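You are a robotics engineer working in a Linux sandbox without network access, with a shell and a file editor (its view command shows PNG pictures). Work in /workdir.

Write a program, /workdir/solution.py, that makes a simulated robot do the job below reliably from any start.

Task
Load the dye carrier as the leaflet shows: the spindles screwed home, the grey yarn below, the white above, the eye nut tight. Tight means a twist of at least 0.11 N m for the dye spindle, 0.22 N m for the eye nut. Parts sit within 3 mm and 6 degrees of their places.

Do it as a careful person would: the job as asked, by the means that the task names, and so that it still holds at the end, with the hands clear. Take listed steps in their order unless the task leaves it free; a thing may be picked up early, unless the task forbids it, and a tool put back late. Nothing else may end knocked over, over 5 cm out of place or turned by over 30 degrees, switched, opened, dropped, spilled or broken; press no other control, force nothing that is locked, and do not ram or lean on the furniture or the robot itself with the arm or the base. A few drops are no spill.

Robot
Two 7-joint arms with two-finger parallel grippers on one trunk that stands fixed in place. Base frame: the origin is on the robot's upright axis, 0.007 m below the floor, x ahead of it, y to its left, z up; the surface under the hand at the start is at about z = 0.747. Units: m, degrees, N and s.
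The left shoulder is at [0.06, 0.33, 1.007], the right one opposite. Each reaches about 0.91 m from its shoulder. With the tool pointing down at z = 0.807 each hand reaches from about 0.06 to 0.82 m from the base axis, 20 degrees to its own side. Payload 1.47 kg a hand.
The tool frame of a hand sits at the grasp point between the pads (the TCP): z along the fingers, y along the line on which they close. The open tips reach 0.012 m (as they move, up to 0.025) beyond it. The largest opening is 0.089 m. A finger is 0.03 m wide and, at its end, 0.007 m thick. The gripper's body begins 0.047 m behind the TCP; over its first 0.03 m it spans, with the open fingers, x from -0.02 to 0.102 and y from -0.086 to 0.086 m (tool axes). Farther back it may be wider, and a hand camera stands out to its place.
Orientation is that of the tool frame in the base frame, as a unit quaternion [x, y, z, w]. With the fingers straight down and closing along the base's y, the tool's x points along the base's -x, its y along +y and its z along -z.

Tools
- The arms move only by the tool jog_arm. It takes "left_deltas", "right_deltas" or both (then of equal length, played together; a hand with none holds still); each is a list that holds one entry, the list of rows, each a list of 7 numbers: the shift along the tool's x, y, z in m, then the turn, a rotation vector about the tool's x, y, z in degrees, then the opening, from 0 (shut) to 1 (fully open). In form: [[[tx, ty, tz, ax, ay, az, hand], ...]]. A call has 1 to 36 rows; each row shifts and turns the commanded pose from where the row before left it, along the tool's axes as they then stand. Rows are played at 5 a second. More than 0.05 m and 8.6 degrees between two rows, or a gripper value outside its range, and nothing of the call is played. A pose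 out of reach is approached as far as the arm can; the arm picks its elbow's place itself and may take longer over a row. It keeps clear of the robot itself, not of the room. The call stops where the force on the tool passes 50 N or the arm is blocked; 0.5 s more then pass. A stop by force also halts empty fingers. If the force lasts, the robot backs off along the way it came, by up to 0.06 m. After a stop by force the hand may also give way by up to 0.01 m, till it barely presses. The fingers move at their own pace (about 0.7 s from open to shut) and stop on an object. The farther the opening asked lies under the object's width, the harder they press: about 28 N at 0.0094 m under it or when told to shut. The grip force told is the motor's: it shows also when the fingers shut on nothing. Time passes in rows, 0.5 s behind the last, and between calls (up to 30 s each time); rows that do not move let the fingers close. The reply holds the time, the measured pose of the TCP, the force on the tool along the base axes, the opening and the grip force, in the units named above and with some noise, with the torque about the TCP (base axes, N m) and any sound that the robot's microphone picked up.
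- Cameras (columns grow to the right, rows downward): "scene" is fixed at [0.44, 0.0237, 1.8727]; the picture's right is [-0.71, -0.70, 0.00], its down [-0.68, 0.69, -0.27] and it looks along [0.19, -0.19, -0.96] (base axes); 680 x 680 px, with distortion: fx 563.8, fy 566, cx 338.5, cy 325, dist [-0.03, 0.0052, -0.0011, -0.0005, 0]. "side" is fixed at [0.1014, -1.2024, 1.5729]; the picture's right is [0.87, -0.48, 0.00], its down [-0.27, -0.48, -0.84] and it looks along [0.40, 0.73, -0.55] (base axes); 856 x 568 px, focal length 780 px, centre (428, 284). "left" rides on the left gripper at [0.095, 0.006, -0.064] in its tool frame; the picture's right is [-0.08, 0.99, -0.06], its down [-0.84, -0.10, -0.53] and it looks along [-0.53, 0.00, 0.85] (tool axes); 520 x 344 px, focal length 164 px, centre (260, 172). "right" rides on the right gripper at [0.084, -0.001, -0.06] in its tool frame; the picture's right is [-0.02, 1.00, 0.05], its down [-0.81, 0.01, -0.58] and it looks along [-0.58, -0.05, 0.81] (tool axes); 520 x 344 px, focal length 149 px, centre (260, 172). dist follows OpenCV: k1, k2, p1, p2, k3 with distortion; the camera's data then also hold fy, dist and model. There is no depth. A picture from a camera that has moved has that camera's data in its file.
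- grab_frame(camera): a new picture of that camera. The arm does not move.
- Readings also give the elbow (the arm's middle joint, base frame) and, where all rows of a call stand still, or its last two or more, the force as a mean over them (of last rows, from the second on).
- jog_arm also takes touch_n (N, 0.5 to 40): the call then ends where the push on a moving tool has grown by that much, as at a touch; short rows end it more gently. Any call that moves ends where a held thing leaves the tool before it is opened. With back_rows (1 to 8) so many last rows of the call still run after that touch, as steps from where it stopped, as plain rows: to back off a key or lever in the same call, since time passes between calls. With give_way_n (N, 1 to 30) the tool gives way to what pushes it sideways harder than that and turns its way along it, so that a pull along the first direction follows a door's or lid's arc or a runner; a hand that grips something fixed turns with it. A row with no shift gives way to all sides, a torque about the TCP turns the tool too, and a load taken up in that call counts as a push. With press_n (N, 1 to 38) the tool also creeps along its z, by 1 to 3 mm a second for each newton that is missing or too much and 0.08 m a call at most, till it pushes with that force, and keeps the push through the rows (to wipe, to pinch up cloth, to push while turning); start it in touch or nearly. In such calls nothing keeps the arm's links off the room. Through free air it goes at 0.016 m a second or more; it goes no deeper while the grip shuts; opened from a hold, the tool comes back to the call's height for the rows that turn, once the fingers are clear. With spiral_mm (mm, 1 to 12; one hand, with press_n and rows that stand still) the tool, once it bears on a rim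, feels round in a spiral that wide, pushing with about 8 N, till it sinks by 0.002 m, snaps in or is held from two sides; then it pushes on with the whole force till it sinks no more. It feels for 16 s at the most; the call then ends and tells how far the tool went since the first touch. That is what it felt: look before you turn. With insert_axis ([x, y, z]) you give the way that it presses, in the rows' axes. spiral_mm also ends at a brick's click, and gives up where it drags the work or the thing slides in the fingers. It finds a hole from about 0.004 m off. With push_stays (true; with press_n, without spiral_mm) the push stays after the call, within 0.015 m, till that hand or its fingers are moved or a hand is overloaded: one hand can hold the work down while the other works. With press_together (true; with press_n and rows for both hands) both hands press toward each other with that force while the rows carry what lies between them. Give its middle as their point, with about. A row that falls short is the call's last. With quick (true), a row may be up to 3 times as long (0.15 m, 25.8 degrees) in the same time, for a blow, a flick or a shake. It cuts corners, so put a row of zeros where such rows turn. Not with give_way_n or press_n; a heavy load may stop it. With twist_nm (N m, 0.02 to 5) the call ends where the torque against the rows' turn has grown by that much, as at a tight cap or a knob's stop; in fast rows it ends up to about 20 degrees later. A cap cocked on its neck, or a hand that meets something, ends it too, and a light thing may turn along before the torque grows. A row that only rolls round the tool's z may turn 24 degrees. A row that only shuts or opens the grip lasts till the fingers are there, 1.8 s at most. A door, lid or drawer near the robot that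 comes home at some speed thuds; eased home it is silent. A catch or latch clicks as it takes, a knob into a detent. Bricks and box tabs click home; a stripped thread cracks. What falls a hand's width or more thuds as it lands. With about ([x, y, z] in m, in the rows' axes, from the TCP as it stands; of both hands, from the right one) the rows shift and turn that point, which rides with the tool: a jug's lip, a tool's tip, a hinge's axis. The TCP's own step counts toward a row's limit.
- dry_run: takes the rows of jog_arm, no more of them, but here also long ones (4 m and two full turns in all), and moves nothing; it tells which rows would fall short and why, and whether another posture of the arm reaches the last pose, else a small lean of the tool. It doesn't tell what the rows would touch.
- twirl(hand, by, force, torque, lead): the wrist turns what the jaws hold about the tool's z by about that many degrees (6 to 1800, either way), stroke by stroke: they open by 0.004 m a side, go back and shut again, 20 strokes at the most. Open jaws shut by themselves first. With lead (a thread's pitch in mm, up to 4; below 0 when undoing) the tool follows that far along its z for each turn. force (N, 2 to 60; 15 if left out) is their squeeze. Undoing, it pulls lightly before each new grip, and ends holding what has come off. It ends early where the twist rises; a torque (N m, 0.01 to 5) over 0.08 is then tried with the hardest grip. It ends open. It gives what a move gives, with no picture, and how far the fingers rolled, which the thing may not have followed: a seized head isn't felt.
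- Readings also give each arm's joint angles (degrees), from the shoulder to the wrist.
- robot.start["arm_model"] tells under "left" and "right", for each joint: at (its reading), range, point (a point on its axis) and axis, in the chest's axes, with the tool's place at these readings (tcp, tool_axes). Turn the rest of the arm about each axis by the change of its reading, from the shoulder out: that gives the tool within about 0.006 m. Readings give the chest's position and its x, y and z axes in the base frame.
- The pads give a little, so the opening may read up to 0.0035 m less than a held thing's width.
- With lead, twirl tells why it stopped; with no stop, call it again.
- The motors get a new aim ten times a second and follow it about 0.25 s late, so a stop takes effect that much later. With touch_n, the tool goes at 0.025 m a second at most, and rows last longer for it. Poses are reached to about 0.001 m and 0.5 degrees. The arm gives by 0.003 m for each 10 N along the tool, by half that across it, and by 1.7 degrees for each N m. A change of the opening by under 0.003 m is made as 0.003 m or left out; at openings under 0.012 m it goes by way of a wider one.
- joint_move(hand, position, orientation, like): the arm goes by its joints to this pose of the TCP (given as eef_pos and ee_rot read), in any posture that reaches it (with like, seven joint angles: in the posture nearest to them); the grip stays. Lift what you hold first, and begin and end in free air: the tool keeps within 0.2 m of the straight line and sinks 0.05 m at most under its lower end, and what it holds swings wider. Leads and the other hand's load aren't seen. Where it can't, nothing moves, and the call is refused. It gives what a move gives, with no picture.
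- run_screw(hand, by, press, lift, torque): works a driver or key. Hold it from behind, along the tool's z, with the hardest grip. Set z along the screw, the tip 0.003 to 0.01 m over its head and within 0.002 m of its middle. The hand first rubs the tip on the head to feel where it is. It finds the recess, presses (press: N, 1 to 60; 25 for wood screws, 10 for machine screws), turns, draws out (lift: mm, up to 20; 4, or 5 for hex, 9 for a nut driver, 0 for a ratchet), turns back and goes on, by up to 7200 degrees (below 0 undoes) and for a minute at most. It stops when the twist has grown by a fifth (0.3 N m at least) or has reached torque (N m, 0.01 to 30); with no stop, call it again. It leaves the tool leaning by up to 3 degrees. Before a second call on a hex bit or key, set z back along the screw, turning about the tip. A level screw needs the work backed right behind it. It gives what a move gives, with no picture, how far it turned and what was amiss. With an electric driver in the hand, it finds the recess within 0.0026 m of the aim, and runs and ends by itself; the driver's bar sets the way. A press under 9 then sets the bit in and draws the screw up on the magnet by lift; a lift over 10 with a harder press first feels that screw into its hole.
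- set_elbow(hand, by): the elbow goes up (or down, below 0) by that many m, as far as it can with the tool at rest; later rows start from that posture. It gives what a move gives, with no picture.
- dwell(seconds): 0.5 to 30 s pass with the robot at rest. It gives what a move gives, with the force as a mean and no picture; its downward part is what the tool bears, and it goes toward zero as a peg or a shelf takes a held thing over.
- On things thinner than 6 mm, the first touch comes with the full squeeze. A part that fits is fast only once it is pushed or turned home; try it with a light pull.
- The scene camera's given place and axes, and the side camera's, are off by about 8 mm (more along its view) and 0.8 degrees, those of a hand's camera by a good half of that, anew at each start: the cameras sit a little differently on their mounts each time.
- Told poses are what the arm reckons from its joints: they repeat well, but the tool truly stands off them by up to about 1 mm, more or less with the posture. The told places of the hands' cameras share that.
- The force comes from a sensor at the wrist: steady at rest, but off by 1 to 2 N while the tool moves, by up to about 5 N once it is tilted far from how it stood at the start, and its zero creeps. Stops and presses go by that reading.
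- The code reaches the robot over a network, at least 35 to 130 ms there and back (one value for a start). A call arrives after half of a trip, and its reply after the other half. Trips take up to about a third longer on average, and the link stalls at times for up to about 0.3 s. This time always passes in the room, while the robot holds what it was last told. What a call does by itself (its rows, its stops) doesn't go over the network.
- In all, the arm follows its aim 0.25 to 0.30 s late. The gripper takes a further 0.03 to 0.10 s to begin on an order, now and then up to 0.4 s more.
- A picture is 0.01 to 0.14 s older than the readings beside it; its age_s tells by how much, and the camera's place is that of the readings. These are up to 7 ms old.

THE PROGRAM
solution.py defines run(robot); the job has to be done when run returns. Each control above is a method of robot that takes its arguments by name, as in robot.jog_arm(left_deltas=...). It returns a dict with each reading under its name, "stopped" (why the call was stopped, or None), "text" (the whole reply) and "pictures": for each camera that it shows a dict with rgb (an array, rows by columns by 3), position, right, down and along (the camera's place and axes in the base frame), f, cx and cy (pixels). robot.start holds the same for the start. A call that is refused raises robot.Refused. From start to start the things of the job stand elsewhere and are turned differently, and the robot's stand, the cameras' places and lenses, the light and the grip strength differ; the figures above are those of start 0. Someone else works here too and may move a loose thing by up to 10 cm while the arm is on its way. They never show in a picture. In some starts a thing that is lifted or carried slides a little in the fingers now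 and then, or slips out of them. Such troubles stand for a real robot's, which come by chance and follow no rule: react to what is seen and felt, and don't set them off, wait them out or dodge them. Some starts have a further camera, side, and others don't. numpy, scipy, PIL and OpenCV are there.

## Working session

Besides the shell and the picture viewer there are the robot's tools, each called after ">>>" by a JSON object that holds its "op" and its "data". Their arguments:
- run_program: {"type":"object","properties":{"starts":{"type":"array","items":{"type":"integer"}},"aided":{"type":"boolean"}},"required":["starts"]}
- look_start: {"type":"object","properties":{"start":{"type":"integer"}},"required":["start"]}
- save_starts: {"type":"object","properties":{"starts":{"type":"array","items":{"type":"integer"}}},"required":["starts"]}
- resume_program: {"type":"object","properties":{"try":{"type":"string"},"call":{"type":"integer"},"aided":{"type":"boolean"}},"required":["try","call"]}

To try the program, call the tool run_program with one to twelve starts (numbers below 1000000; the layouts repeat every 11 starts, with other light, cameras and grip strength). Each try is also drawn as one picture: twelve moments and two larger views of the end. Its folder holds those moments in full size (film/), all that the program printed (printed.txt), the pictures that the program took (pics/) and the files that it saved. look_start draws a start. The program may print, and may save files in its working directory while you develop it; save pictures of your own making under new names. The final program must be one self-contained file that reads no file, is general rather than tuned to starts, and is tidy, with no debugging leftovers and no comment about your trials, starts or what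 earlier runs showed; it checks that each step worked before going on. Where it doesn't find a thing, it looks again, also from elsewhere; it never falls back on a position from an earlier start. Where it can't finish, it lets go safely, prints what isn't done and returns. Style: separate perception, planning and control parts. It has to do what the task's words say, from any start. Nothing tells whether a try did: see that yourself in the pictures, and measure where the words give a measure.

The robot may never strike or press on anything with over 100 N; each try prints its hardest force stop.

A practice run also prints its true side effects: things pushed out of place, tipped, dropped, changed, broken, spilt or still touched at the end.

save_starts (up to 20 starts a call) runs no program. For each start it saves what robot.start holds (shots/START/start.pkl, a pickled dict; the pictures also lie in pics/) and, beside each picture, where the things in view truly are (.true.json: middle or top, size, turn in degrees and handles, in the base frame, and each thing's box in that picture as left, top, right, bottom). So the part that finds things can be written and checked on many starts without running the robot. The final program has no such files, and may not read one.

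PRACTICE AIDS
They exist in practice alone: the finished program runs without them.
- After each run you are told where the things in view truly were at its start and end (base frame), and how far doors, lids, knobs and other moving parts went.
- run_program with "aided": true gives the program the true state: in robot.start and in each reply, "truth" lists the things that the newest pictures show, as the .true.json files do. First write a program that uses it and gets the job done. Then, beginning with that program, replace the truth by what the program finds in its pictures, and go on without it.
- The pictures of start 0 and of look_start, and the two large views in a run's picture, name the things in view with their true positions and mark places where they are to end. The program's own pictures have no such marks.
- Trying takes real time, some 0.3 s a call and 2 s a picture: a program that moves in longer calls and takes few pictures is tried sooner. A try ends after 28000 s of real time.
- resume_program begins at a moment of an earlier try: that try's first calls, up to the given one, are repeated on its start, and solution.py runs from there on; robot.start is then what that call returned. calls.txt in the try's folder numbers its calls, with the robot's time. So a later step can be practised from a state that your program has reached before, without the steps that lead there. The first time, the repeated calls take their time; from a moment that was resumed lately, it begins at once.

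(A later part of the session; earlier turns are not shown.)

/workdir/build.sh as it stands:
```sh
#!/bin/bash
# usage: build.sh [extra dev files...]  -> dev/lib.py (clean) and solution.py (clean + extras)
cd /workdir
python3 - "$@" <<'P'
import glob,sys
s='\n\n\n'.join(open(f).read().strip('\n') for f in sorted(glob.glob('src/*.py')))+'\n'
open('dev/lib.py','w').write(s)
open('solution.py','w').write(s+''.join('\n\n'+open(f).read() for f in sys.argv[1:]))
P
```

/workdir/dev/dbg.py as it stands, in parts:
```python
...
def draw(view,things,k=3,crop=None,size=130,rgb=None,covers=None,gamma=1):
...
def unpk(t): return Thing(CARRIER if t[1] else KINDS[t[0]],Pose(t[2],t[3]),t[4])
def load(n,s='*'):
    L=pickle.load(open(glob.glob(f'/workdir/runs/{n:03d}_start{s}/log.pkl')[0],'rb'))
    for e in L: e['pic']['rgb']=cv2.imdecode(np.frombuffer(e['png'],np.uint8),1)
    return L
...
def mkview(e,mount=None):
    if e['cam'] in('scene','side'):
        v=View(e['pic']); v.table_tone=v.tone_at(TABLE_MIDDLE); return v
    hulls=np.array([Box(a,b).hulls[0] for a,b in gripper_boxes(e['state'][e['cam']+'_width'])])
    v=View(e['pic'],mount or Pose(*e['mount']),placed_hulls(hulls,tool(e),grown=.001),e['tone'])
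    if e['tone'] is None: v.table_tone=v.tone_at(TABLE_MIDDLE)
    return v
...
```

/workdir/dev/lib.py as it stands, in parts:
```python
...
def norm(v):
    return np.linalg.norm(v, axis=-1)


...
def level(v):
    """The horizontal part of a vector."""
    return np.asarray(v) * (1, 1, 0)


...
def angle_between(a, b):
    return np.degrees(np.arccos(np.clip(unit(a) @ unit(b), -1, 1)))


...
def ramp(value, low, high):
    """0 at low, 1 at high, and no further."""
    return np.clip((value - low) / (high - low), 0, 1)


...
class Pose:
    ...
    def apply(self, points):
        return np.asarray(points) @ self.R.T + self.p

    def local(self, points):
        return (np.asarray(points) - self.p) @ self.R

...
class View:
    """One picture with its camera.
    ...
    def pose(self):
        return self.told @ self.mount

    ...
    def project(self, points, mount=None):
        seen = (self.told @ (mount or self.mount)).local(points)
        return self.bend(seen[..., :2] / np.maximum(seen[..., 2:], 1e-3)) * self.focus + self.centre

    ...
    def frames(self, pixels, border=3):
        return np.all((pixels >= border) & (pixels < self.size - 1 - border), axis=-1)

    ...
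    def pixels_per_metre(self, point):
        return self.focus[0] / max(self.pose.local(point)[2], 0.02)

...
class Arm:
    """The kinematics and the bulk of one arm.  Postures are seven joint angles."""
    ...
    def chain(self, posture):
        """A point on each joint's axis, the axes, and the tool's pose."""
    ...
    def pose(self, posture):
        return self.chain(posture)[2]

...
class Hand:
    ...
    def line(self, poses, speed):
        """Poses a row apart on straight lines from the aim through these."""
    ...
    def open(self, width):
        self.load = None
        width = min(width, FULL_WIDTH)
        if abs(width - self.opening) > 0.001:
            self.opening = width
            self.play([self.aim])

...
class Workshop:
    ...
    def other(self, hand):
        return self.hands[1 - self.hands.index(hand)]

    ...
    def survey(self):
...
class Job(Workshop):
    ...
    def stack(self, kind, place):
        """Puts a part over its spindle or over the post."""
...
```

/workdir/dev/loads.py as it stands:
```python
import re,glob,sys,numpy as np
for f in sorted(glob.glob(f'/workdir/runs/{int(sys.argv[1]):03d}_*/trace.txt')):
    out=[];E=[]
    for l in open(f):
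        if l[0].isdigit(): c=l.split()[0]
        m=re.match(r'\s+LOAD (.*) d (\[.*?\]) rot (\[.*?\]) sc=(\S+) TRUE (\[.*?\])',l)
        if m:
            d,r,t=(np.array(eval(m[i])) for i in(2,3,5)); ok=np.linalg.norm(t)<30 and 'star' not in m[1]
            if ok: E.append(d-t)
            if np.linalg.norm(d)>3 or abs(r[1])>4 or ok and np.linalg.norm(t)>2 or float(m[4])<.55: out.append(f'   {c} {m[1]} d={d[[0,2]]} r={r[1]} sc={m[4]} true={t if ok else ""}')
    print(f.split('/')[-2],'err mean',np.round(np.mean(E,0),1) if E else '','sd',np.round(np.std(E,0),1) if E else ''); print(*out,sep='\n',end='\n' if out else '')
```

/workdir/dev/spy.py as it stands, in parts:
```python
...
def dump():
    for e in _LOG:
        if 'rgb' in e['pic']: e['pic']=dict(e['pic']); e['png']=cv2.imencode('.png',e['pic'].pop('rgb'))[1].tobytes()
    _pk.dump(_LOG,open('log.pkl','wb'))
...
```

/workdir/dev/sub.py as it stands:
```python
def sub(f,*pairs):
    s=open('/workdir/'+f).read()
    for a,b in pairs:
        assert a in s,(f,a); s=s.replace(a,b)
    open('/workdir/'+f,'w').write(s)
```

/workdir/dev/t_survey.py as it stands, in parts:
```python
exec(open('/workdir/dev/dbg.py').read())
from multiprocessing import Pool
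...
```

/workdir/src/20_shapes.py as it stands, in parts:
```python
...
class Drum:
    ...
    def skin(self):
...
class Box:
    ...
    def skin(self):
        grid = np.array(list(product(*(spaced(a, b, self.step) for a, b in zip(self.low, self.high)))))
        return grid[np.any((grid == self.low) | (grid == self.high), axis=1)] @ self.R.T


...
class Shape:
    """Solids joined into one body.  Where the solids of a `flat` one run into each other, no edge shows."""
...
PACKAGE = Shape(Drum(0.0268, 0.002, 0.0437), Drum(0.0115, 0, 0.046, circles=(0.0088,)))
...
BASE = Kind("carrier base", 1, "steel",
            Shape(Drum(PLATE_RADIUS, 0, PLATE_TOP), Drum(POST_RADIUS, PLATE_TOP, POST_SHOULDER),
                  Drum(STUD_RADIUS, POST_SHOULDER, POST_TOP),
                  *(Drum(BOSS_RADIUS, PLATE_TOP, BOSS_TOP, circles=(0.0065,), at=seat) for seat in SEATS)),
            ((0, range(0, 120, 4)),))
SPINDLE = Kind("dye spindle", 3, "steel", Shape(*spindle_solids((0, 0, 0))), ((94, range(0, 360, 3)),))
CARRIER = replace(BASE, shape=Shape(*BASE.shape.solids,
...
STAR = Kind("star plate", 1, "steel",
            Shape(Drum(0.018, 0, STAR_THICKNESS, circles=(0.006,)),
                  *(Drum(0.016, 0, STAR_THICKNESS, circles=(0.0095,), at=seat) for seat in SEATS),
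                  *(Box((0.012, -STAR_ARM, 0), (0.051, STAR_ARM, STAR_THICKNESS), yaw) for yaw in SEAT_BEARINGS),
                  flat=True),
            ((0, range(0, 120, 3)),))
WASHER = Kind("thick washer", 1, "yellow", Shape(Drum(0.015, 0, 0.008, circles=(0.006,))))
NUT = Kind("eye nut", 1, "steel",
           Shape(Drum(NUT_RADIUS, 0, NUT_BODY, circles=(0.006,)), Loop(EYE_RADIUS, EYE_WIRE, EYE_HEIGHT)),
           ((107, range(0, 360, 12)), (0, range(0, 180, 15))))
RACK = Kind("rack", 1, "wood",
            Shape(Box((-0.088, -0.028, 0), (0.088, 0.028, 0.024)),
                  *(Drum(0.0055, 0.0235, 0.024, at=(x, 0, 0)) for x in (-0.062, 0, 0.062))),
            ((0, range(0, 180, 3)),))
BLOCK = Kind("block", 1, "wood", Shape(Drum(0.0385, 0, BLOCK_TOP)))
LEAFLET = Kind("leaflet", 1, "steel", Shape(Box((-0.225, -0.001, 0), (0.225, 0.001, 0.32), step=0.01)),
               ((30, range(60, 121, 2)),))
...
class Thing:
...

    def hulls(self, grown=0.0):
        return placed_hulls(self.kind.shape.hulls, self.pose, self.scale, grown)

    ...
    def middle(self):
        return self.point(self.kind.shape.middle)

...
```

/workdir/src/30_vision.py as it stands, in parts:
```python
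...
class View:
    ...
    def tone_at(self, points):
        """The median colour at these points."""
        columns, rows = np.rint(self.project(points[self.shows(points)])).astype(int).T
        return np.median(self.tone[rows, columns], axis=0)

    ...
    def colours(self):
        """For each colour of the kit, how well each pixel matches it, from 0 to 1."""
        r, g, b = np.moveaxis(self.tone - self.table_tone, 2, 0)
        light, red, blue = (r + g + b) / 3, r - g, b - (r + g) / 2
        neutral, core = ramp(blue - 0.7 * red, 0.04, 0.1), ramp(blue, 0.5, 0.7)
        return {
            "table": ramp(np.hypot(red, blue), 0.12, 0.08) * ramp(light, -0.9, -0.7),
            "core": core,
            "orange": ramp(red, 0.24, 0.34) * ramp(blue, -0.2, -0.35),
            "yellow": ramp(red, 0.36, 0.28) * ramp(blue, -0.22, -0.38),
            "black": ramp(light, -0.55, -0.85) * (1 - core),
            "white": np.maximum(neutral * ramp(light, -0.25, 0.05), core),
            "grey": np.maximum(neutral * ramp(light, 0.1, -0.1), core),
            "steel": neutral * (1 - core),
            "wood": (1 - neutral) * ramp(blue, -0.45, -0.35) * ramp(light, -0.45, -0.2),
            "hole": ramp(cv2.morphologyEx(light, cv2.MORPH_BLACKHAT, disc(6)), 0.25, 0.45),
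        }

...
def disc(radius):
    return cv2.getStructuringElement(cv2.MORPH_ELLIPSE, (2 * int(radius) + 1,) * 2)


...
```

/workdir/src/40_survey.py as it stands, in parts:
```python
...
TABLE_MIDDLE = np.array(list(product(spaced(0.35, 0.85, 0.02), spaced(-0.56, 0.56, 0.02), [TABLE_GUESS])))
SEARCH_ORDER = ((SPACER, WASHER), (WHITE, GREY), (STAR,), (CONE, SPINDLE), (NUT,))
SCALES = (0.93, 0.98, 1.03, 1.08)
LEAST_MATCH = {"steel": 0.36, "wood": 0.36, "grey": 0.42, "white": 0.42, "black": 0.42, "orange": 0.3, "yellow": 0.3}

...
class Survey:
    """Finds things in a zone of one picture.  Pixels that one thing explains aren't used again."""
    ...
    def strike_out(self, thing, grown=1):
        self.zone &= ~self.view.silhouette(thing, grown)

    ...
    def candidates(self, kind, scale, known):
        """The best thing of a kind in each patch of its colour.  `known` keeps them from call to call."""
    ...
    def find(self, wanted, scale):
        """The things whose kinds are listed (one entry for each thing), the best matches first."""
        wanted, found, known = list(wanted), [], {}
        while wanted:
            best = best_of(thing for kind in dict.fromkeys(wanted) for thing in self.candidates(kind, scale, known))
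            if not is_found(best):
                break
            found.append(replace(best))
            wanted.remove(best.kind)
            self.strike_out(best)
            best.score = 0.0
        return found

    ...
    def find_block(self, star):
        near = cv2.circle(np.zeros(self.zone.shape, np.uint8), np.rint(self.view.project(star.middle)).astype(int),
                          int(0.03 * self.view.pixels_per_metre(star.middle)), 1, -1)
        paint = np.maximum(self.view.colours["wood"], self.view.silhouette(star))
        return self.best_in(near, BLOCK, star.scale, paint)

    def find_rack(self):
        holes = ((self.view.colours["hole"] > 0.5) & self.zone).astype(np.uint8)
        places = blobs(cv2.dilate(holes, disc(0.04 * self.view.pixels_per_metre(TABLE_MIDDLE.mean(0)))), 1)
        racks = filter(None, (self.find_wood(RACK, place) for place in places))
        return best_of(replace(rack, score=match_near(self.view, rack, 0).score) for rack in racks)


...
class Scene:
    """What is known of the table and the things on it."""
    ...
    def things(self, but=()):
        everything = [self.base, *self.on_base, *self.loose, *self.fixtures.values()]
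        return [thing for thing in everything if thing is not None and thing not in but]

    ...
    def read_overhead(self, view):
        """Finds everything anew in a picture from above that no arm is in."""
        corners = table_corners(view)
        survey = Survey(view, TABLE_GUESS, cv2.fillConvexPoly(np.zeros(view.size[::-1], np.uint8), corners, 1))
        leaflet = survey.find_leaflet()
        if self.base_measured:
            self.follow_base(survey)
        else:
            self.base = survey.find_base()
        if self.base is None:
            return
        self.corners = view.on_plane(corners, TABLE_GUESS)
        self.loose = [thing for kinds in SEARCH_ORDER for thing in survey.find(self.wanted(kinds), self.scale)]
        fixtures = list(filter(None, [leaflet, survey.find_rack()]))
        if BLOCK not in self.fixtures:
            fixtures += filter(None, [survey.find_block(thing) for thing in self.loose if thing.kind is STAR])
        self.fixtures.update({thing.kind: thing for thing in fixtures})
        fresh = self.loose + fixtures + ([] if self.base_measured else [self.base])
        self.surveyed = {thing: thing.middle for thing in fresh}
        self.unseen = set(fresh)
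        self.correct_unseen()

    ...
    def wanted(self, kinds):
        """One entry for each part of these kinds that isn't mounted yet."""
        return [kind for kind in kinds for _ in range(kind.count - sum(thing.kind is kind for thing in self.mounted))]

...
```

```bash
cd /workdir && python3 - <<'P'
import json,glob
for s in (2,13,24,35):
    f=glob.glob(f'shots/{s}/pics/*scene*.true.json')[0]
    T=json.load(open(f))
    T=T if isinstance(T,list) else T.get('things',T)
    print(s,' '.join(f"{t['name'][:8]}({t['centre'][0]:.2f},{t['centre'][1]:.2f})" for t in T if 'centre' in t))
P
./sm 25; ls runs | tail -12; du -sh runs
```

```text
2 carrier (0.67,-0.06) grey tri(0.47,-0.11) white tr(0.58,-0.36) package (0.49,0.25) sealing (0.70,-0.33) grey tri(0.59,0.43) white tr(0.73,0.31) package (0.80,0.17) sealing (0.48,-0.21) grey tri(0.81,0.38) white tr(0.66,-0.24) package (0.59,0.26) sealing (0.70,-0.39) star pla(0.81,-0.40) thick wa(0.56,-0.19) dye spin(0.85,-0.06)
13 carrier (0.67,-0.06) grey tri(0.47,-0.11) white tr(0.58,-0.36) package (0.49,0.25) sealing (0.70,-0.32) grey tri(0.59,0.43) white tr(0.73,0.31) package (0.80,0.17) sealing (0.48,-0.21) grey tri(0.81,0.38) white tr(0.66,-0.24) package (0.59,0.26) sealing (0.70,-0.39) star pla(0.81,-0.40) thick wa(0.56,-0.19) dye spin(0.85,-0.06)
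24 carrier (0.67,-0.06) grey tri(0.47,-0.11) white tr(0.58,-0.36) package (0.49,0.25) sealing (0.70,-0.32) grey tri(0.59,0.43) white tr(0.73,0.31) package (0.80,0.17) sealing (0.48,-0.21) grey tri(0.81,0.38) white tr(0.66,-0.24) package (0.59,0.26) sealing (0.70,-0.39) star pla(0.81,-0.40) thick wa(0.56,-0.19) dye spin(0.85,-0.06)
35 carrier (0.67,-0.06) grey tri(0.47,-0.11) white tr(0.58,-0.36) package (0.49,0.25) sealing (0.70,-0.32) grey tri(0.59,0.43) white tr(0.73,0.31) package (0.80,0.17) sealing (0.48,-0.21) grey tri(0.81,0.38) white tr(0.66,-0.24) package (0.59,0.26) sealing (0.70,-0.39) star pla(0.81,-0.40) thick wa(0.56,-0.19) dye spin(0.85,-0.06)
== 025_start0 CHECKPOINT 278 step 7 start_spindle 
   187 (ck 161) 4 start_spindle MISHAP the dye spindle slipped out of the left hand
   334 (ck 278) 7 start_spindle MISHAP there is no way to take a dye spindle
   392 (ck 278) 7 start_spindle MISHAP there is no way to take a dye spindle
== 025_start1 CHECKPOINT 236 step 6 tighten_spindle 
   38 (ck 0) 0 prepare MISHAP the right hand fell short of its aim
   241 (ck 236) 6 tighten_spindle MISHAP the right hand fell short of its aim
   255 (ck 236) 6 tighten_spindle MISHAP the right hand fell short of its aim
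== 025_start2 CHECKPOINT 143 step 3 tighten_spindle 
   25 (ck 0) 0 prepare MISHAP the right hand fell short of its aim
   143 (ck 143) 3 tighten_spindle MISHAP there is no room to take the spindle by its collar
   148 (ck 143) 3 tighten_spindle MISHAP there is no room to take the spindle by its collar
== 025_start3 CHECKPOINT 751 step 24 start_nut 
   607 (ck 585) 18 stack MISHAP the white package slipped out of the left hand
   728 (ck 717) 23 stack MISHAP the thick washer slipped out of the left hand
   763 (ck 751) 24 start_nut MISHAP the eye nut slipped out of the right hand
== 025_start5 CHECKPOINT 830 step 27 park 
   700 (ck 693) 22 stack MISHAP the star plate slipped out of the right hand
== 025_start6 CHECKPOINT 724 step 24 start_nut 
   724 (ck 724) 24 start_nut MISHAP there is no way to take the eye nut
   729 (ck 724) 24 start_nut MISHAP there is no way to take the eye nut
   730 (ck 724) 24 start_nut MISHAP there is no way to take the eye nut
== 025_start7 CHECKPOINT 155 step 3 tighten_spindle 
   155 (ck 155) 3 tighten_spindle MISHAP there is no room to take the spindle by its collar
   160 (ck 155) 3 tighten_spindle MISHAP there is no room to take the spindle by its collar
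   161 (ck 155) 3 tighten_spindle MISHAP there is no room to take the spindle by its collar
== 025_start8 CHECKPOINT 191 step 4 start_spindle 
   211 (ck 191) 4 start_spindle MISHAP the hands met
   214 (ck 191) 4 start_spindle MISHAP there is no place for the dye spindle
   217 (ck 191) 4 start_spindle MISHAP there is no place for the dye spindle
== 025_start9 CHECKPOINT 577 step 19 stack sealing cone
   18 (ck 0) 0 prepare MISHAP the grey package isn't where it was
   531 (ck 523) 17 stack MISHAP the white package slipped out of the right hand
   590 (ck 577) 19 stack MISHAP the sealing cone slipped out of the left hand
== 025_start10 CHECKPOINT 87 step 1 start_spindle 
   87 (ck 87) 1 start_spindle MISHAP there is no way to take the dye spindle
   91 (ck 87) 1 start_spindle MISHAP there is no way to take the dye spindle
   92 (ck 87) 1 start_spindle MISHAP there is no way to take the dye spindle
023_start4
024_start4
025_start0
025_start1
025_start10
025_start2
025_start3
025_start5
025_start6
025_start7
025_start8
025_start9
627M	runs
```

```bash
cd /workdir && python3 - <<'P'
exec(open('dev/dbg.py').read())
ims=[]
for s in (0,1,2,3,5,6,7,8,9,10):
    L=load(25,s); e=[e for e in L if e['cam']=='scene'][0]; v=mkview(e)
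    # ortho crop
    xs=np.linspace(1.05,.2,340); ys=np.linspace(.66,-.66,528)
    P=np.stack(np.broadcast_arrays(xs[:,None],ys[None,:],.742),-1)
    px=v.project(P).astype(np.float32)
    im=cv2.remap(e['pic']['rgb'],px,None,cv2.INTER_CUBIC); cv2.putText(im,str(s),(5,25),0,.9,(255,0,0),2); ims.append(im)
ims+= [ims[0]*0]*2
M=np.vstack([np.hstack(ims[i:i+3]) for i in range(0,12,3)])
cv2.imwrite('v/a.png',M[...,::-1])
P
```

```text
(no output)
```

View /workdir/v/a.png

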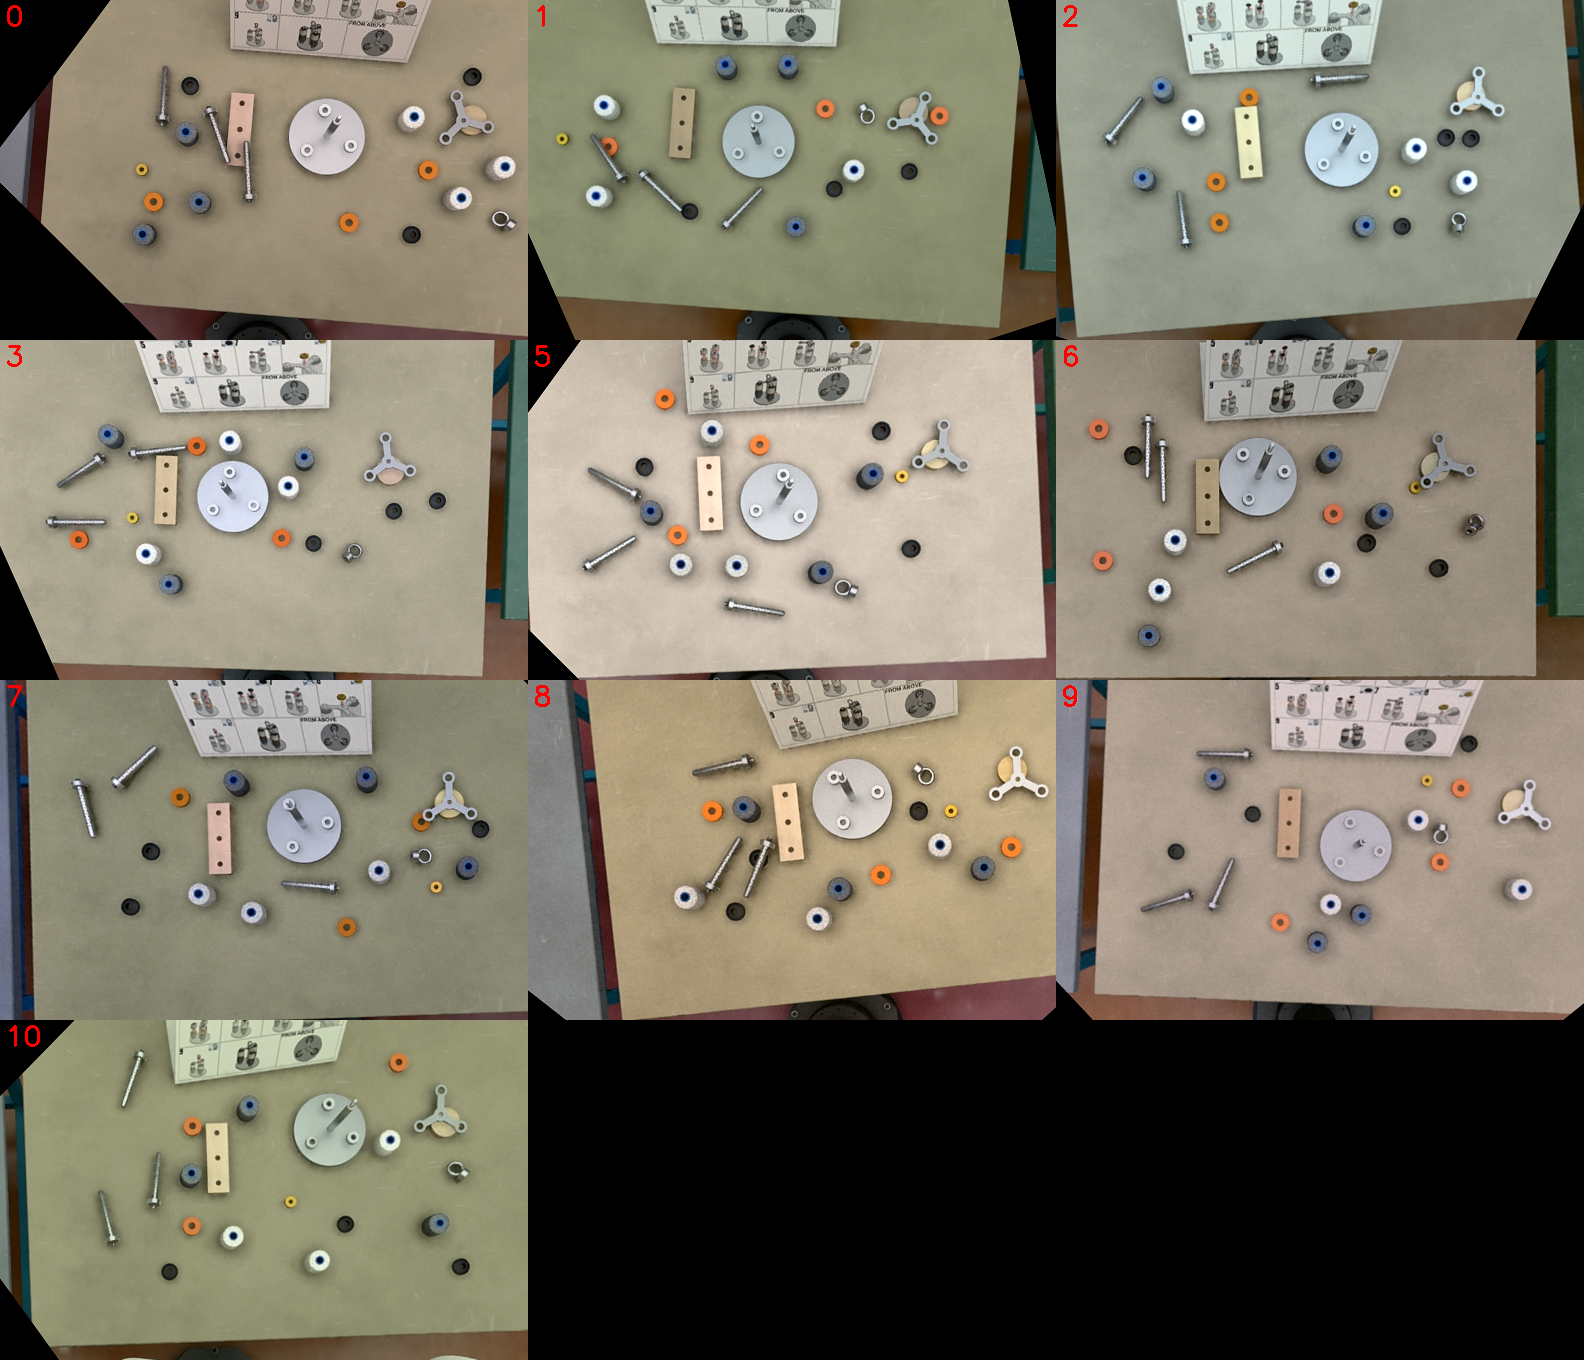

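```bash
cd /workdir && python3 - <<'P'
exec(open('dev/dbg.py').read())
N={0:(503,220),1:(866-528,113),2:(1459-1056,222),3:(353,552-340),5:(845-528,588-340),6:(1473-1056,524-340),7:(422,856-680),8:(923-528,774-680),9:(1440-1056,833-680),10:(457,1171-1020)}
ims=[];sd=[]
for s,(c,r) in N.items():
    L=load(25,s); e=[e for e in L if e['cam']=='scene'][0]; v=mkview(e)
    p=np.array([1.05-r*.85/339,.66-c*1.32/527,.742])
    xs=p[0]+np.linspace(.05,-.05,240); ys=p[1]+np.linspace(.05,-.05,240)
    P=np.stack(np.broadcast_arrays(xs[:,None],ys[None,:],.742),-1)
    im=cv2.remap(e['pic']['rgb'],v.project(P).astype(np.float32),None,cv2.INTER_CUBIC); cv2.putText(im,str(s),(5,25),0,.9,(255,0,0),2); ims.append(im)
    # best hand picture
    best=None
    for e in L:
        if e['cam']=='scene': continue
        v=View(e['pic']); q=v.pose.local(p)
        if q[2]>0 and v.frames(v.project(p),30) and (best is None or norm(q)<best[0]): best=(norm(q),e,v)
    if best is None: sd.append(im*0); continue
    _,e,v=best; c=v.project(p+.01*Z); h=int(.05*v.pixels_per_metre(p))
    sd.append(cv2.resize(cv2.getRectSubPix(e['pic']['rgb'],(2*h,2*h),tuple(c)),(240,240),interpolation=cv2.INTER_CUBIC))
M=np.vstack([np.hstack(ims[:5]),np.hstack(sd[:5]),np.hstack(ims[5:]),np.hstack(sd[5:])])
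cv2.imwrite('v/a.png',M[...,::-1])
P
```

```text
(no output)
```

View /workdir/v/a.png

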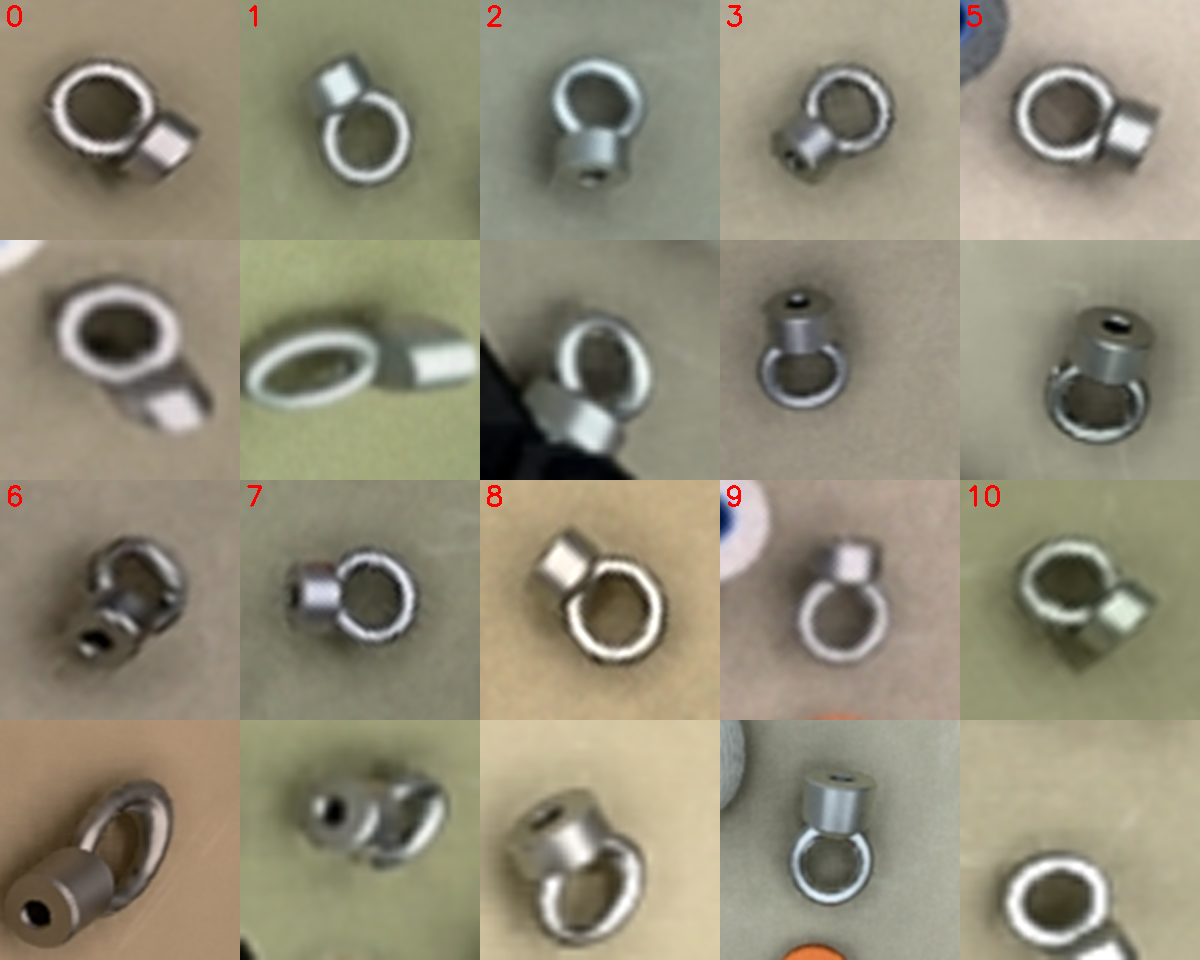

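```bash
cd /workdir && for x in "0 187" "3 607" "3 728" "3 763" "5 700" "9 531" "9 590"; do set -- $x; echo "== $x"; ./tr 25 $1 $(($2-3)) $2 | grep -v "CHECKP\|MISHAP" | cut -c1-150; done; grep -h "heard" runs/025_*/trace.txt | sed 's/.*heard/heard/' | sort | uniq -c
```

```text
== 0 187
184 351.1 l pick/descend/move 0.5711 0.4356 0.8237 F -0.6 0.6 0.1 w 0.0333 q7 39.4 
185 353.5 l pick/descend/feel 0.5718 0.4371 0.7792 F -0.6 0.7 0.0 w 0.0333 q7 39.6 
186 354.7 l fetch/pick/grip 0.5717 0.4369 0.7792 F -0.5 0.3 0.0 w 0.0156 q7 39.6 
187 355.9 l fetch/pick/move 0.5707 0.4354 0.8364 F -0.8 0.4 0.0 w 0.0 q7 39.2  ST 4: the held thing left the tool
== 3 607
604 1036.0 l pick/descend/move 0.6806 0.0875 0.8322 F 0.7 0.3 -0.2 w 0.0679 q7 1.9 
605 1038.6 l pick/descend/feel 0.6804 0.0879 0.7864 F 0.7 0.2 -0.2 w 0.0679 q7 1.9 
606 1039.6 l fetch/pick/grip 0.6804 0.0879 0.7867 F 0.8 0.7 0.0 w 0.0511 q7 1.9 
607 1041.2 l fetch/pick/move 0.6811 0.0881 0.8621 F 0.6 0.2 0.0 w 0.036 q7 1.8  ST 5: the held thing left the tool
== 3 728
725 1217.4 l pick/descend/feel 0.5968 0.3244 0.7588 F 0.9 0.4 0.5 w 0.0461 q7 0.6  ST 6: TOUCH
726 1218.2 l pick/descend/move 0.5968 0.3242 0.761 F 0.9 0.5 -0.1 w 0.0461 q7 0.5 
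727 1219.5 l fetch/pick/grip 0.5967 0.3242 0.7609 F 0.8 0.3 0.0 w 0.0281 q7 0.5 
728 1220.8 l fetch/pick/move 0.5968 0.3242 0.8185 F 0.5 0.8 0.1 w 0.0139 q7 0.5  ST 4: the held thing left the tool
== 3 763
760 1272.8 r fetch/pick/grip 0.4949 -0.2209 0.7696 F 1.3 -0.5 1.5 w 0.0283 q7 -135.4 
761 1274.4 r fetch/pick/move 0.5034 -0.2296 0.843 F 1.2 1.2 -2.0 w 0.0283 q7 -133.9 
762 1275.7 r travel/swing/joint_move 0.5038 -0.2296 0.9161 F 0.9 1.0 -1.7 w 0.0283 q7 -131.8 
763 1279.2 r travel/swing/joint_move 0.4615 -0.0264 0.9702 F 0.4 1.5 -2.0 w 0.0149 q7 -12.8 dq=151 heard: thud stopped: the held thing left the tool
== 5 700
697 1139.8 r pick/descend/move 0.7473 -0.3794 0.8265 F -0.2 0.1 -0.5 w 0.0435 q7 -67.0 
698 1142.3 r pick/descend/feel 0.7505 -0.3749 0.7831 F 0.2 -0.2 -0.3 w 0.0435 q7 -67.3 
699 1143.5 r shift/pick/grip 0.7503 -0.3751 0.7831 F -0.3 -0.1 -0.1 w 0.0183 q7 -67.3 
700 1145.4 r shift/pick/move 0.745 -0.3825 0.8575 F -0.3 0.2 -0.3 w 0.0 q7 -66.6  ST 5: the held thing left the tool
== 9 531
528 902.5 r pick/descend/feel 0.5266 -0.4841 0.778 F -0.1 0.0 0.1 w 0.068 q7 1.4 
529 903.5 r fetch/pick/grip 0.5266 -0.484 0.7783 F -0.2 0.1 0.3 w 0.0504 q7 1.4 
530 905.1 r fetch/pick/move 0.5264 -0.4849 0.8535 F -0.1 0.1 -0.9 w 0.0504 q7 1.4 
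531 907.1 r travel/swing/joint_move 0.5502 -0.1124 0.9688 F -2.3 7.4 1.6 w 0.036 q7 40.7 dq=16 heard: thud stopped: the held thing left the tool
== 9 590
587 990.8 l fetch/pick/grip 0.6271 0.3667 0.7549 F 0.2 0.2 0.2 w 0.0416 q7 -3.9 
588 992.4 l fetch/pick/move 0.6268 0.3665 0.8305 F 0.0 0.2 0.0 w 0.0416 q7 -4.0 
589 993.8 l travel/swing/joint_move 0.6276 0.3665 0.9116 F 0.0 0.4 0.1 w 0.0416 q7 -4.0 
590 995.3 l travel/swing/joint_move 0.6022 0.0172 0.942 F -0.8 -1.3 -0.5 w 0.0268 q7 22.0  heard: thud stopped: the held thing left the tool
      1 heard: thud stopped (left hand): the held thing left the tool; the commanded pose is now the measured one
      2 heard: thud stopped (right hand): the held thing left the tool; the commanded pose is now the measured one
```

```bash
cd /workdir && python3 dev/loads.py 25 | head -50; python3 - <<'P'
import json,glob
T=json.load(open(glob.glob('shots/2/pics/*scene*.true.json')[0]))
T=T if isinstance(T,list) else T.get('things',T)
print(T[4]);print(T[0])
P
```

```text
025_start0 err mean  sd 
025_start1 err mean  sd 
025_start10 err mean  sd 
025_start2 err mean  sd 
025_start3 err mean [ 0.7 -0.2 -1.1] sd [1.3 0.6 1.5]
   157 dye spindle d=[0.  0.3] r=2.9 sc=0.67 true=[-2.5  0.4  4.8]
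   345 grey package d=[-0.7  0.8] r=-1.0 sc=0.78 true=[-2.5 -0.1  2.9]
   378 grey package d=[-0.8  1.7] r=-0.7 sc=0.67 true=[-3.1  0.4  4.6]
   421 grey package d=[-0.3  1.7] r=-0.8 sc=0.75 true=[-2.3  0.6  3.8]
   553 white package d=[-0.3  1.5] r=-0.8 sc=0.83 true=[-2.6 -0.4  3.9]
   576 white package d=[-0.3  1.4] r=-1.1 sc=0.79 true=[-2.5  0.8  4. ]
025_start5 err mean [ 0.6 -0.  -0. ] sd [1.1 0.7 1.2]
   476 package spacer d=[-0.4  1.4] r=2.6 sc=0.87 true=[-1.4  1.   1.6]
   511 package spacer d=[0.4 0.1] r=-0.5 sc=0.53 true=[-0.2  1.5 -0.7]
   621 sealing cone d=[0.6 0.8] r=1.0 sc=0.69 true=[-2.4  0.3  4. ]
   741 thick washer d=[0.  0.1] r=1.2 sc=0.51 true=[-1.2 -1.3  0.6]
   763 eye nut d=[0.6 1.4] r=4.6 sc=0.91 true=
025_start6 err mean [-0.2 -0.1 -0.3] sd [0.9 0.4 0.8]
   110 dye spindle d=[-0.7 -0.9] r=-0.1 sc=0.83 true=[-1.5 -0.6 -1.6]
   176 dye spindle d=[0.7 1.1] r=1.8 sc=0.42 true=
025_start7 err mean [-0.4 -0.  -0.9] sd [0.6 0.2 0.9]
   98 dye spindle d=[-1.5  1. ] r=2.7 sc=0.79 true=[-1.8  0.3  2.8]
025_start8 err mean  sd 
   204 dye spindle d=[-0.9 -0.8] r=-1.1 sc=0.39 true=
025_start9 err mean [-0.1 -0.2  1.1] sd [1.  0.4 1. ]
   99 dye spindle d=[2.8 1.4] r=1.4 sc=0.83 true=[ 0.1 -0.1  2.9]
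   114 dye spindle d=[-0.8 -0.7] r=1.5 sc=0.89 true=[ 0.5 -0.1 -2.3]
   361 grey package d=[-2.3  1.4] r=-1.4 sc=0.78 true=[-1.8  0.7 -0.8]
   411 package spacer d=[-1.9  1.2] r=2.3 sc=0.85 true=[-2.   0.8 -0.6]
{'name': 'sealing cone', 'centre': [0.7, -0.325, 0.747], 'size': [0.043, 0.043, 0.013], 'yaw': 82.0, 'tilt': 0, 'foot_top_z': [0.741, 0.753], 'box': [487, 262, 507, 282]}
{'name': 'carrier base', 'centre': [0.668, -0.059, 0.829], 'size': [0.186, 0.186, 0.177], 'yaw': 40.0, 'tilt': 0, 'foot_top_z': [0.741, 0.917], 'box': [338, 278, 429, 366]}
```

```bash
cd /workdir && cp -r src /tmp/src_025 && python3 - <<'P'
import json,glob,collections
C=collections.Counter()
for f in glob.glob('shots/*/pics/*scene*.true.json'):
    T=json.load(open(f)); T=T if isinstance(T,list) else T.get('things',T)
    for t in T: C[t['name'],t.get('tilt')]+=1
print(sorted(C.items(),key=str))
import sys; sys.path.insert(0,'dev')
from sub import sub
sub('src/30_vision.py',
('''        neutral, core = ramp(blue - 0.7 * red, 0.04, 0.1), ramp(blue, 0.5, 0.7)
''','''        neutral, core = ramp(blue - 0.7 * red, 0.04, 0.1), ramp(blue, 0.5, 0.7)
        around = cv2.medianBlur(np.clip(100 * light + 160, 0, 255).astype(np.uint8), 61) / 100 - 1.6
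        glint = ramp(np.abs(light - around), 0.2, 0.4) * ramp(blue, -0.3, -0.2)
'''),
('''            "wood":''','''            "polished": np.maximum(neutral, glint) * (1 - core),
            "wood":'''))
sub('src/20_shapes.py',('3, "steel", Shape(*spindle','3, "polished", Shape(*spindle'),('"eye nut", 1, "steel"','"eye nut", 1, "polished"'))
sub('src/40_survey.py',
('''LEAST_MATCH = {"steel": 0.36, "wood": 0.36, "grey": 0.42, "white": 0.42, "black": 0.42, "orange": 0.3, "yellow": 0.3}''',
'''LEAST_MATCH = {"steel": 0.36, "polished": 0.36, "wood": 0.36, "grey": 0.42, "white": 0.42, "black": 0.42,
               "orange": 0.3, "yellow": 0.3}'''),
('''            found.append(replace(best))
            wanted.remove(best.kind)
            self.strike_out(best)
            best.score = 0.0
''','''            found.append(best)
            wanted.remove(best.kind)
            self.strike_out(best)
            known = {key: thing for key, thing in known.items() if not thing.is_near(best)}
'''),
('''        self.loose = [thing for kinds in SEARCH_ORDER for thing in survey.find(self.wanted(kinds), self.scale)]
        fixtures = list(filter(None, [leaflet, survey.find_rack()]))
        if BLOCK not in self.fixtures:
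            fixtures += filter(None, [survey.find_block(thing) for thing in self.loose if thing.kind is STAR])
''','''        self.loose = [thing for kinds in SEARCH_ORDER for thing in survey.find(self.wanted(kinds), self.scale)]
        fixtures = list(filter(None, [leaflet, survey.find_rack()]))
        if BLOCK not in self.fixtures:
            fixtures += filter(None, [survey.find_block(thing) for thing in self.loose if thing.kind is STAR])
'''))
sub('src/20_shapes.py',('''    def hulls(self, grown=0.0):''','''    def is_near(self, other, margin=0.0):
        return norm(self.middle - other.middle) < self.extent + other.extent + margin

    def hulls(self, grown=0.0):'''))
P
./build.sh; cat > dev/t_survey.py <<'P'
# usage: t_survey.py k n : survey test on start pictures (arms masked) and arm-free pictures
exec(open('/workdir/dev/dbg.py').read())
cv2.setNumThreads(1)
LAB=json.load(open('/workdir/dev/labels.json')) if glob.glob('/workdir/dev/labels.json') else {}
def cases():
    for s in range(11):
        e=[e for e in load(25 if s!=4 else 24,s) if e['cam']=='scene'][0]; yield f'r{s}',s,e['pic'],e['truth'],None
    if len(sys.argv)>3:
        for s in range(11,int(sys.argv[3])):
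            S=pickle.load(open(f'/workdir/shots/{s}/start.pkl','rb')); T=json.load(open(glob.glob(f'/workdir/shots/{s}/pics/*scene*.true.json')[0]))
            yield f's{s}',s%11,S['pictures']['scene'],T if isinstance(T,list) else T['things'],S
init=Survey.__init__; find=Survey.find
for i,(name,lay,pic,T,S) in enumerate(cases()):
    if i%int(sys.argv[2])!=int(sys.argv[1]): continue
    v=View(pic); v.table_tone=v.tone_at(TABLE_MIDDLE); mask=np.zeros(v.size[::-1],np.uint8)
    if S:
        for side in('left','right'):
            a=Arm(side,S); pts,_,tl=a.chain(np.array(S[side+'_joint angles'])); J=[pts[0]-.27*Z,*pts,tl.p-.15*tl.z]
            for p,q in zip(J,J[1:]): cv2.line(mask,v.project(p).astype(int),v.project(q).astype(int),1,int(.15*v.pixels_per_metre(q if q[2]>p[2] else p)))
            cv2.fillConvexPoly(mask,cv2.convexHull(v.project(tl.apply(a.skin(.088))).astype(np.int32)),1)
        mask=cv2.dilate(mask,disc(14))
    def ini(s,*a,**k): init(s,*a,**k); s.zone&=mask==0; s.last=globals().setdefault('SV',[]).append(s)
    Survey.__init__=ini; SV=[]
    sc=Scene(); t0=time.time(); sc.read_overhead(v); dt=time.time()-t0
    if sc.base is None: print(name,'NO BASE'); continue
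    tr=[(t['name'],np.array(t['centre']),None) for t in T if 'spindle' not in t['name']]+[(n,np.array(p),np.array(z)) for n,p,z in LAB.get(str(lay),[])]
    off=level(tr[0][1]-sc.base.middle); out=[]; lo={}
    if norm(off)>.06: print(name,'BASE OFF'); continue
    for t in sc.loose:
        w=t.kind.name.split()[0 if t.kind.shape is PACKAGE else -1]
        c=[x for x in tr if w in x[0] and norm(level(x[1]-t.middle-off))<.03]
        if not c: out.append(f'FALSE:{w}({t.middle[0]:.2f},{t.middle[1]:.2f}){t.score:.2f}'); continue
        if c[0][2] is not None and angle_between(c[0][2],t.pose.z)>25: out.append(f'TURN:{w}{angle_between(c[0][2],t.pose.z):.0f}/{t.score:.2f}')
        tr=[x for x in tr if x is not c[0]]; lo[w]=min(lo.get(w,1),t.score)
    big=cv2.dilate(mask,disc(14))
    for n,p,z in tr[1:]:
        px=np.clip(v.project(np.array([p-off+k*(.06*z if 'spin' in n else 0) for k in(-1,0,1)])).astype(int),0,v.size-1)
        if not big[px[:,1],px[:,0]].any(): out.append(f'MISS:{n}({p[0]:.2f},{p[1]:.2f})')
    nxt=[max([t.score for t in SV[0].candidates(k,sc.scale,{})],default=0) for k in(SPINDLE,NUT)]
    print(name,f"{dt:.0f}s sp {lo.get('spindle',0):.2f}/{nxt[0]:.2f} nut {lo.get('nut',0):.2f}/{nxt[1]:.2f}",'' if RACK in sc.fixtures else 'NORACK','' if LEAFLET in sc.fixtures else 'NOLEAF',*out,flush=True)
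    if not LAB: pickle.dump((pic,[(t.kind.name,False,t.pose.p,t.pose.R,t.scale) for t in sc.things()],off),open(f'/tmp/sv_{name}.pkl','wb'))
P
export OMP_NUM_THREADS=1 OPENBLAS_NUM_THREADS=1; python3 dev/t_survey.py 0 2 > /tmp/a0 & python3 dev/t_survey.py 1 2 > /tmp/a1; wait; cat /tmp/a0 /tmp/a1
```

```text
[(('carrier base', 0), 80), (('dye spindle', 89), 8), (('dye spindle', 94), 72), (('grey trial package', 0), 240), (('package spacer', 0), 240), (('sealing cone', 0), 240), (('star plate', 0), 80), (('thick washer', 0), 80), (('white trial package', 0), 240)]
r0 10s sp 0.00/0.35 nut 0.00/0.47   FALSE:spindle(0.81,0.25)0.72 FALSE:spindle(0.71,0.11)0.69 FALSE:spindle(0.63,0.04)0.65 FALSE:nut(0.50,-0.59)0.81
r2 10s sp 0.00/0.44 nut 0.00/0.50   FALSE:spindle(0.85,-0.05)0.74 FALSE:spindle(0.50,0.34)0.70 FALSE:spindle(0.74,0.49)0.70 FALSE:nut(0.50,-0.34)0.70
r1 10s sp 0.00/0.36 nut 0.00/0.40   FALSE:spindle(0.57,0.33)0.71 FALSE:spindle(0.53,0.12)0.67 FALSE:spindle(0.65,0.46)0.66 FALSE:nut(0.76,-0.18)0.75
r3 10s sp 0.00/0.37 nut 0.00/0.43   FALSE:spindle(0.59,0.47)0.75 FALSE:spindle(0.72,0.45)0.74 FALSE:spindle(0.77,0.26)0.70 FALSE:nut(0.52,-0.22)0.74Traceback (most recent call last):
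  File "/workdir/dev/t_survey.py", line 13, in <module>
    for i,(name,lay,pic,T,S) in enumerate(cases()):
                                ~~~~~~~~~^^^^^^^^^
  File "/workdir/dev/t_survey.py", line 7, in cases
    e=[e for e in load(25 if s!=4 else 24,s) if e['cam']=='scene'][0]; yield f'r{s}',s,e['pic'],e['truth'],None
      ~~~~~~~~~~~~~~~~~~~~~~~~~~~~~~~~~~~~~~~~~~~~~~~~~~~~~~~~~~~~^^^
IndexError: list index out of range
Traceback (most recent call last):
  File "/workdir/dev/t_survey.py", line 13, in <module>
    for i,(name,lay,pic,T,S) in enumerate(cases()):
                                ~~~~~~~~~^^^^^^^^^
  File "/workdir/dev/t_survey.py", line 7, in cases
    e=[e for e in load(25 if s!=4 else 24,s) if e['cam']=='scene'][0]; yield f'r{s}',s,e['pic'],e['truth'],None
      ~~~~~~~~~~~~~~~~~~~~~~~~~~~~~~~~~~~~~~~~~~~~~~~~~~~~~~~~~~~~^^^
IndexError: list index out of range
```

```bash
cd /workdir && grep -l "PIC 0 scene" runs/*_start4/trace.txt; N=$(grep -l "PIC 0 scene" runs/*_start4/trace.txt | head -1 | sed 's/runs\/0*//; s/_.*//'); sed -i "s/else 24,s)/else $N,s)/" dev/t_survey.py
export OMP_NUM_THREADS=1 OPENBLAS_NUM_THREADS=1; python3 dev/t_survey.py 0 2 > /tmp/a0 & python3 dev/t_survey.py 1 2 > /tmp/a1; wait; cat /tmp/a0 /tmp/a1 | sed 's/FALSE:spindle/sp/g; s/FALSE:nut/nut/'
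python3 - <<'P'
exec(open('dev/dbg.py').read())
LAB={};ims=[]
for s in range(11):
    pic,th,off=pickle.load(open(f'/tmp/sv_r{s}.pkl','rb')); th=[unpk(t) for t in th]; v=View(pic)
    th=[t for t in th if t.kind in(SPINDLE,NUT)]
    LAB[s]=[(t.kind.name,(t.middle+off).tolist(),t.pose.z.tolist()) for t in th]
    ims+=[draw(v,[t],k=2,crop=t.middle,size=84) for t in th]
json.dump(LAB,open('dev/labels.json','w'))
cv2.imwrite('v/a.png',np.vstack([np.hstack((ims+[ims[0]*0]*4)[i:i+8]) for i in range(0,48,8)])[...,::-1])
P
```

```text
runs/017_start4/trace.txt
r0 11s sp 0.00/0.35 nut 0.00/0.47   sp(0.81,0.25)0.72 sp(0.71,0.11)0.69 sp(0.63,0.04)0.65 nut(0.50,-0.59)0.81
r2 11s sp 0.00/0.44 nut 0.00/0.50   sp(0.85,-0.05)0.74 sp(0.50,0.34)0.70 sp(0.74,0.49)0.70 nut(0.50,-0.34)0.70
r4 13s sp 0.00/0.48 nut 0.00/0.38   sp(0.57,0.13)0.71 sp(0.53,0.20)0.69 sp(0.44,0.26)0.68 nut(0.60,-0.37)0.76
r6 10s sp 0.00/0.54 nut 0.00/0.45   sp(0.78,0.43)0.74 sp(0.50,0.17)0.70 sp(0.72,0.39)0.69 nut(0.59,-0.38)0.73
r8 9s sp 0.00/0.48 nut 0.00/0.45   sp(0.83,0.17)0.76 sp(0.58,0.08)0.69 sp(0.59,0.16)0.63 nut(0.81,-0.33)0.79 MISS:sealing cone(0.60,0.09)
r10 12s sp 0.00/0.55 nut 0.00/0.55   sp(0.64,0.27)0.71 sp(0.55,0.39)0.69 sp(0.90,0.33)0.68 nut(0.67,-0.48)0.74
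r1 11s sp 0.00/0.36 nut 0.00/0.40   sp(0.57,0.33)0.71 sp(0.53,0.12)0.67 sp(0.65,0.46)0.66 nut(0.76,-0.18)0.75
r3 10s sp 0.00/0.37 nut 0.00/0.43   sp(0.59,0.47)0.75 sp(0.72,0.45)0.74 sp(0.77,0.26)0.70 nut(0.52,-0.22)0.74
r5 14s sp 0.00/0.56 nut 0.00/0.71  NOLEAF sp(0.69,0.44)0.74 sp(0.38,0.09)0.68 sp(0.51,0.46)0.63 nut(0.43,-0.13)0.82
r7 10s sp 0.00/0.46 nut 0.00/0.42   sp(0.53,-0.12)0.71 sp(0.73,0.44)0.71 sp(0.83,0.31)0.64 nut(0.61,-0.39)0.72
r9 9s sp 0.00/0.28 nut 0.00/0.42   sp(0.49,0.38)0.71 sp(0.86,0.24)0.68 sp(0.54,0.24)0.63 nut(0.67,-0.30)0.73
```

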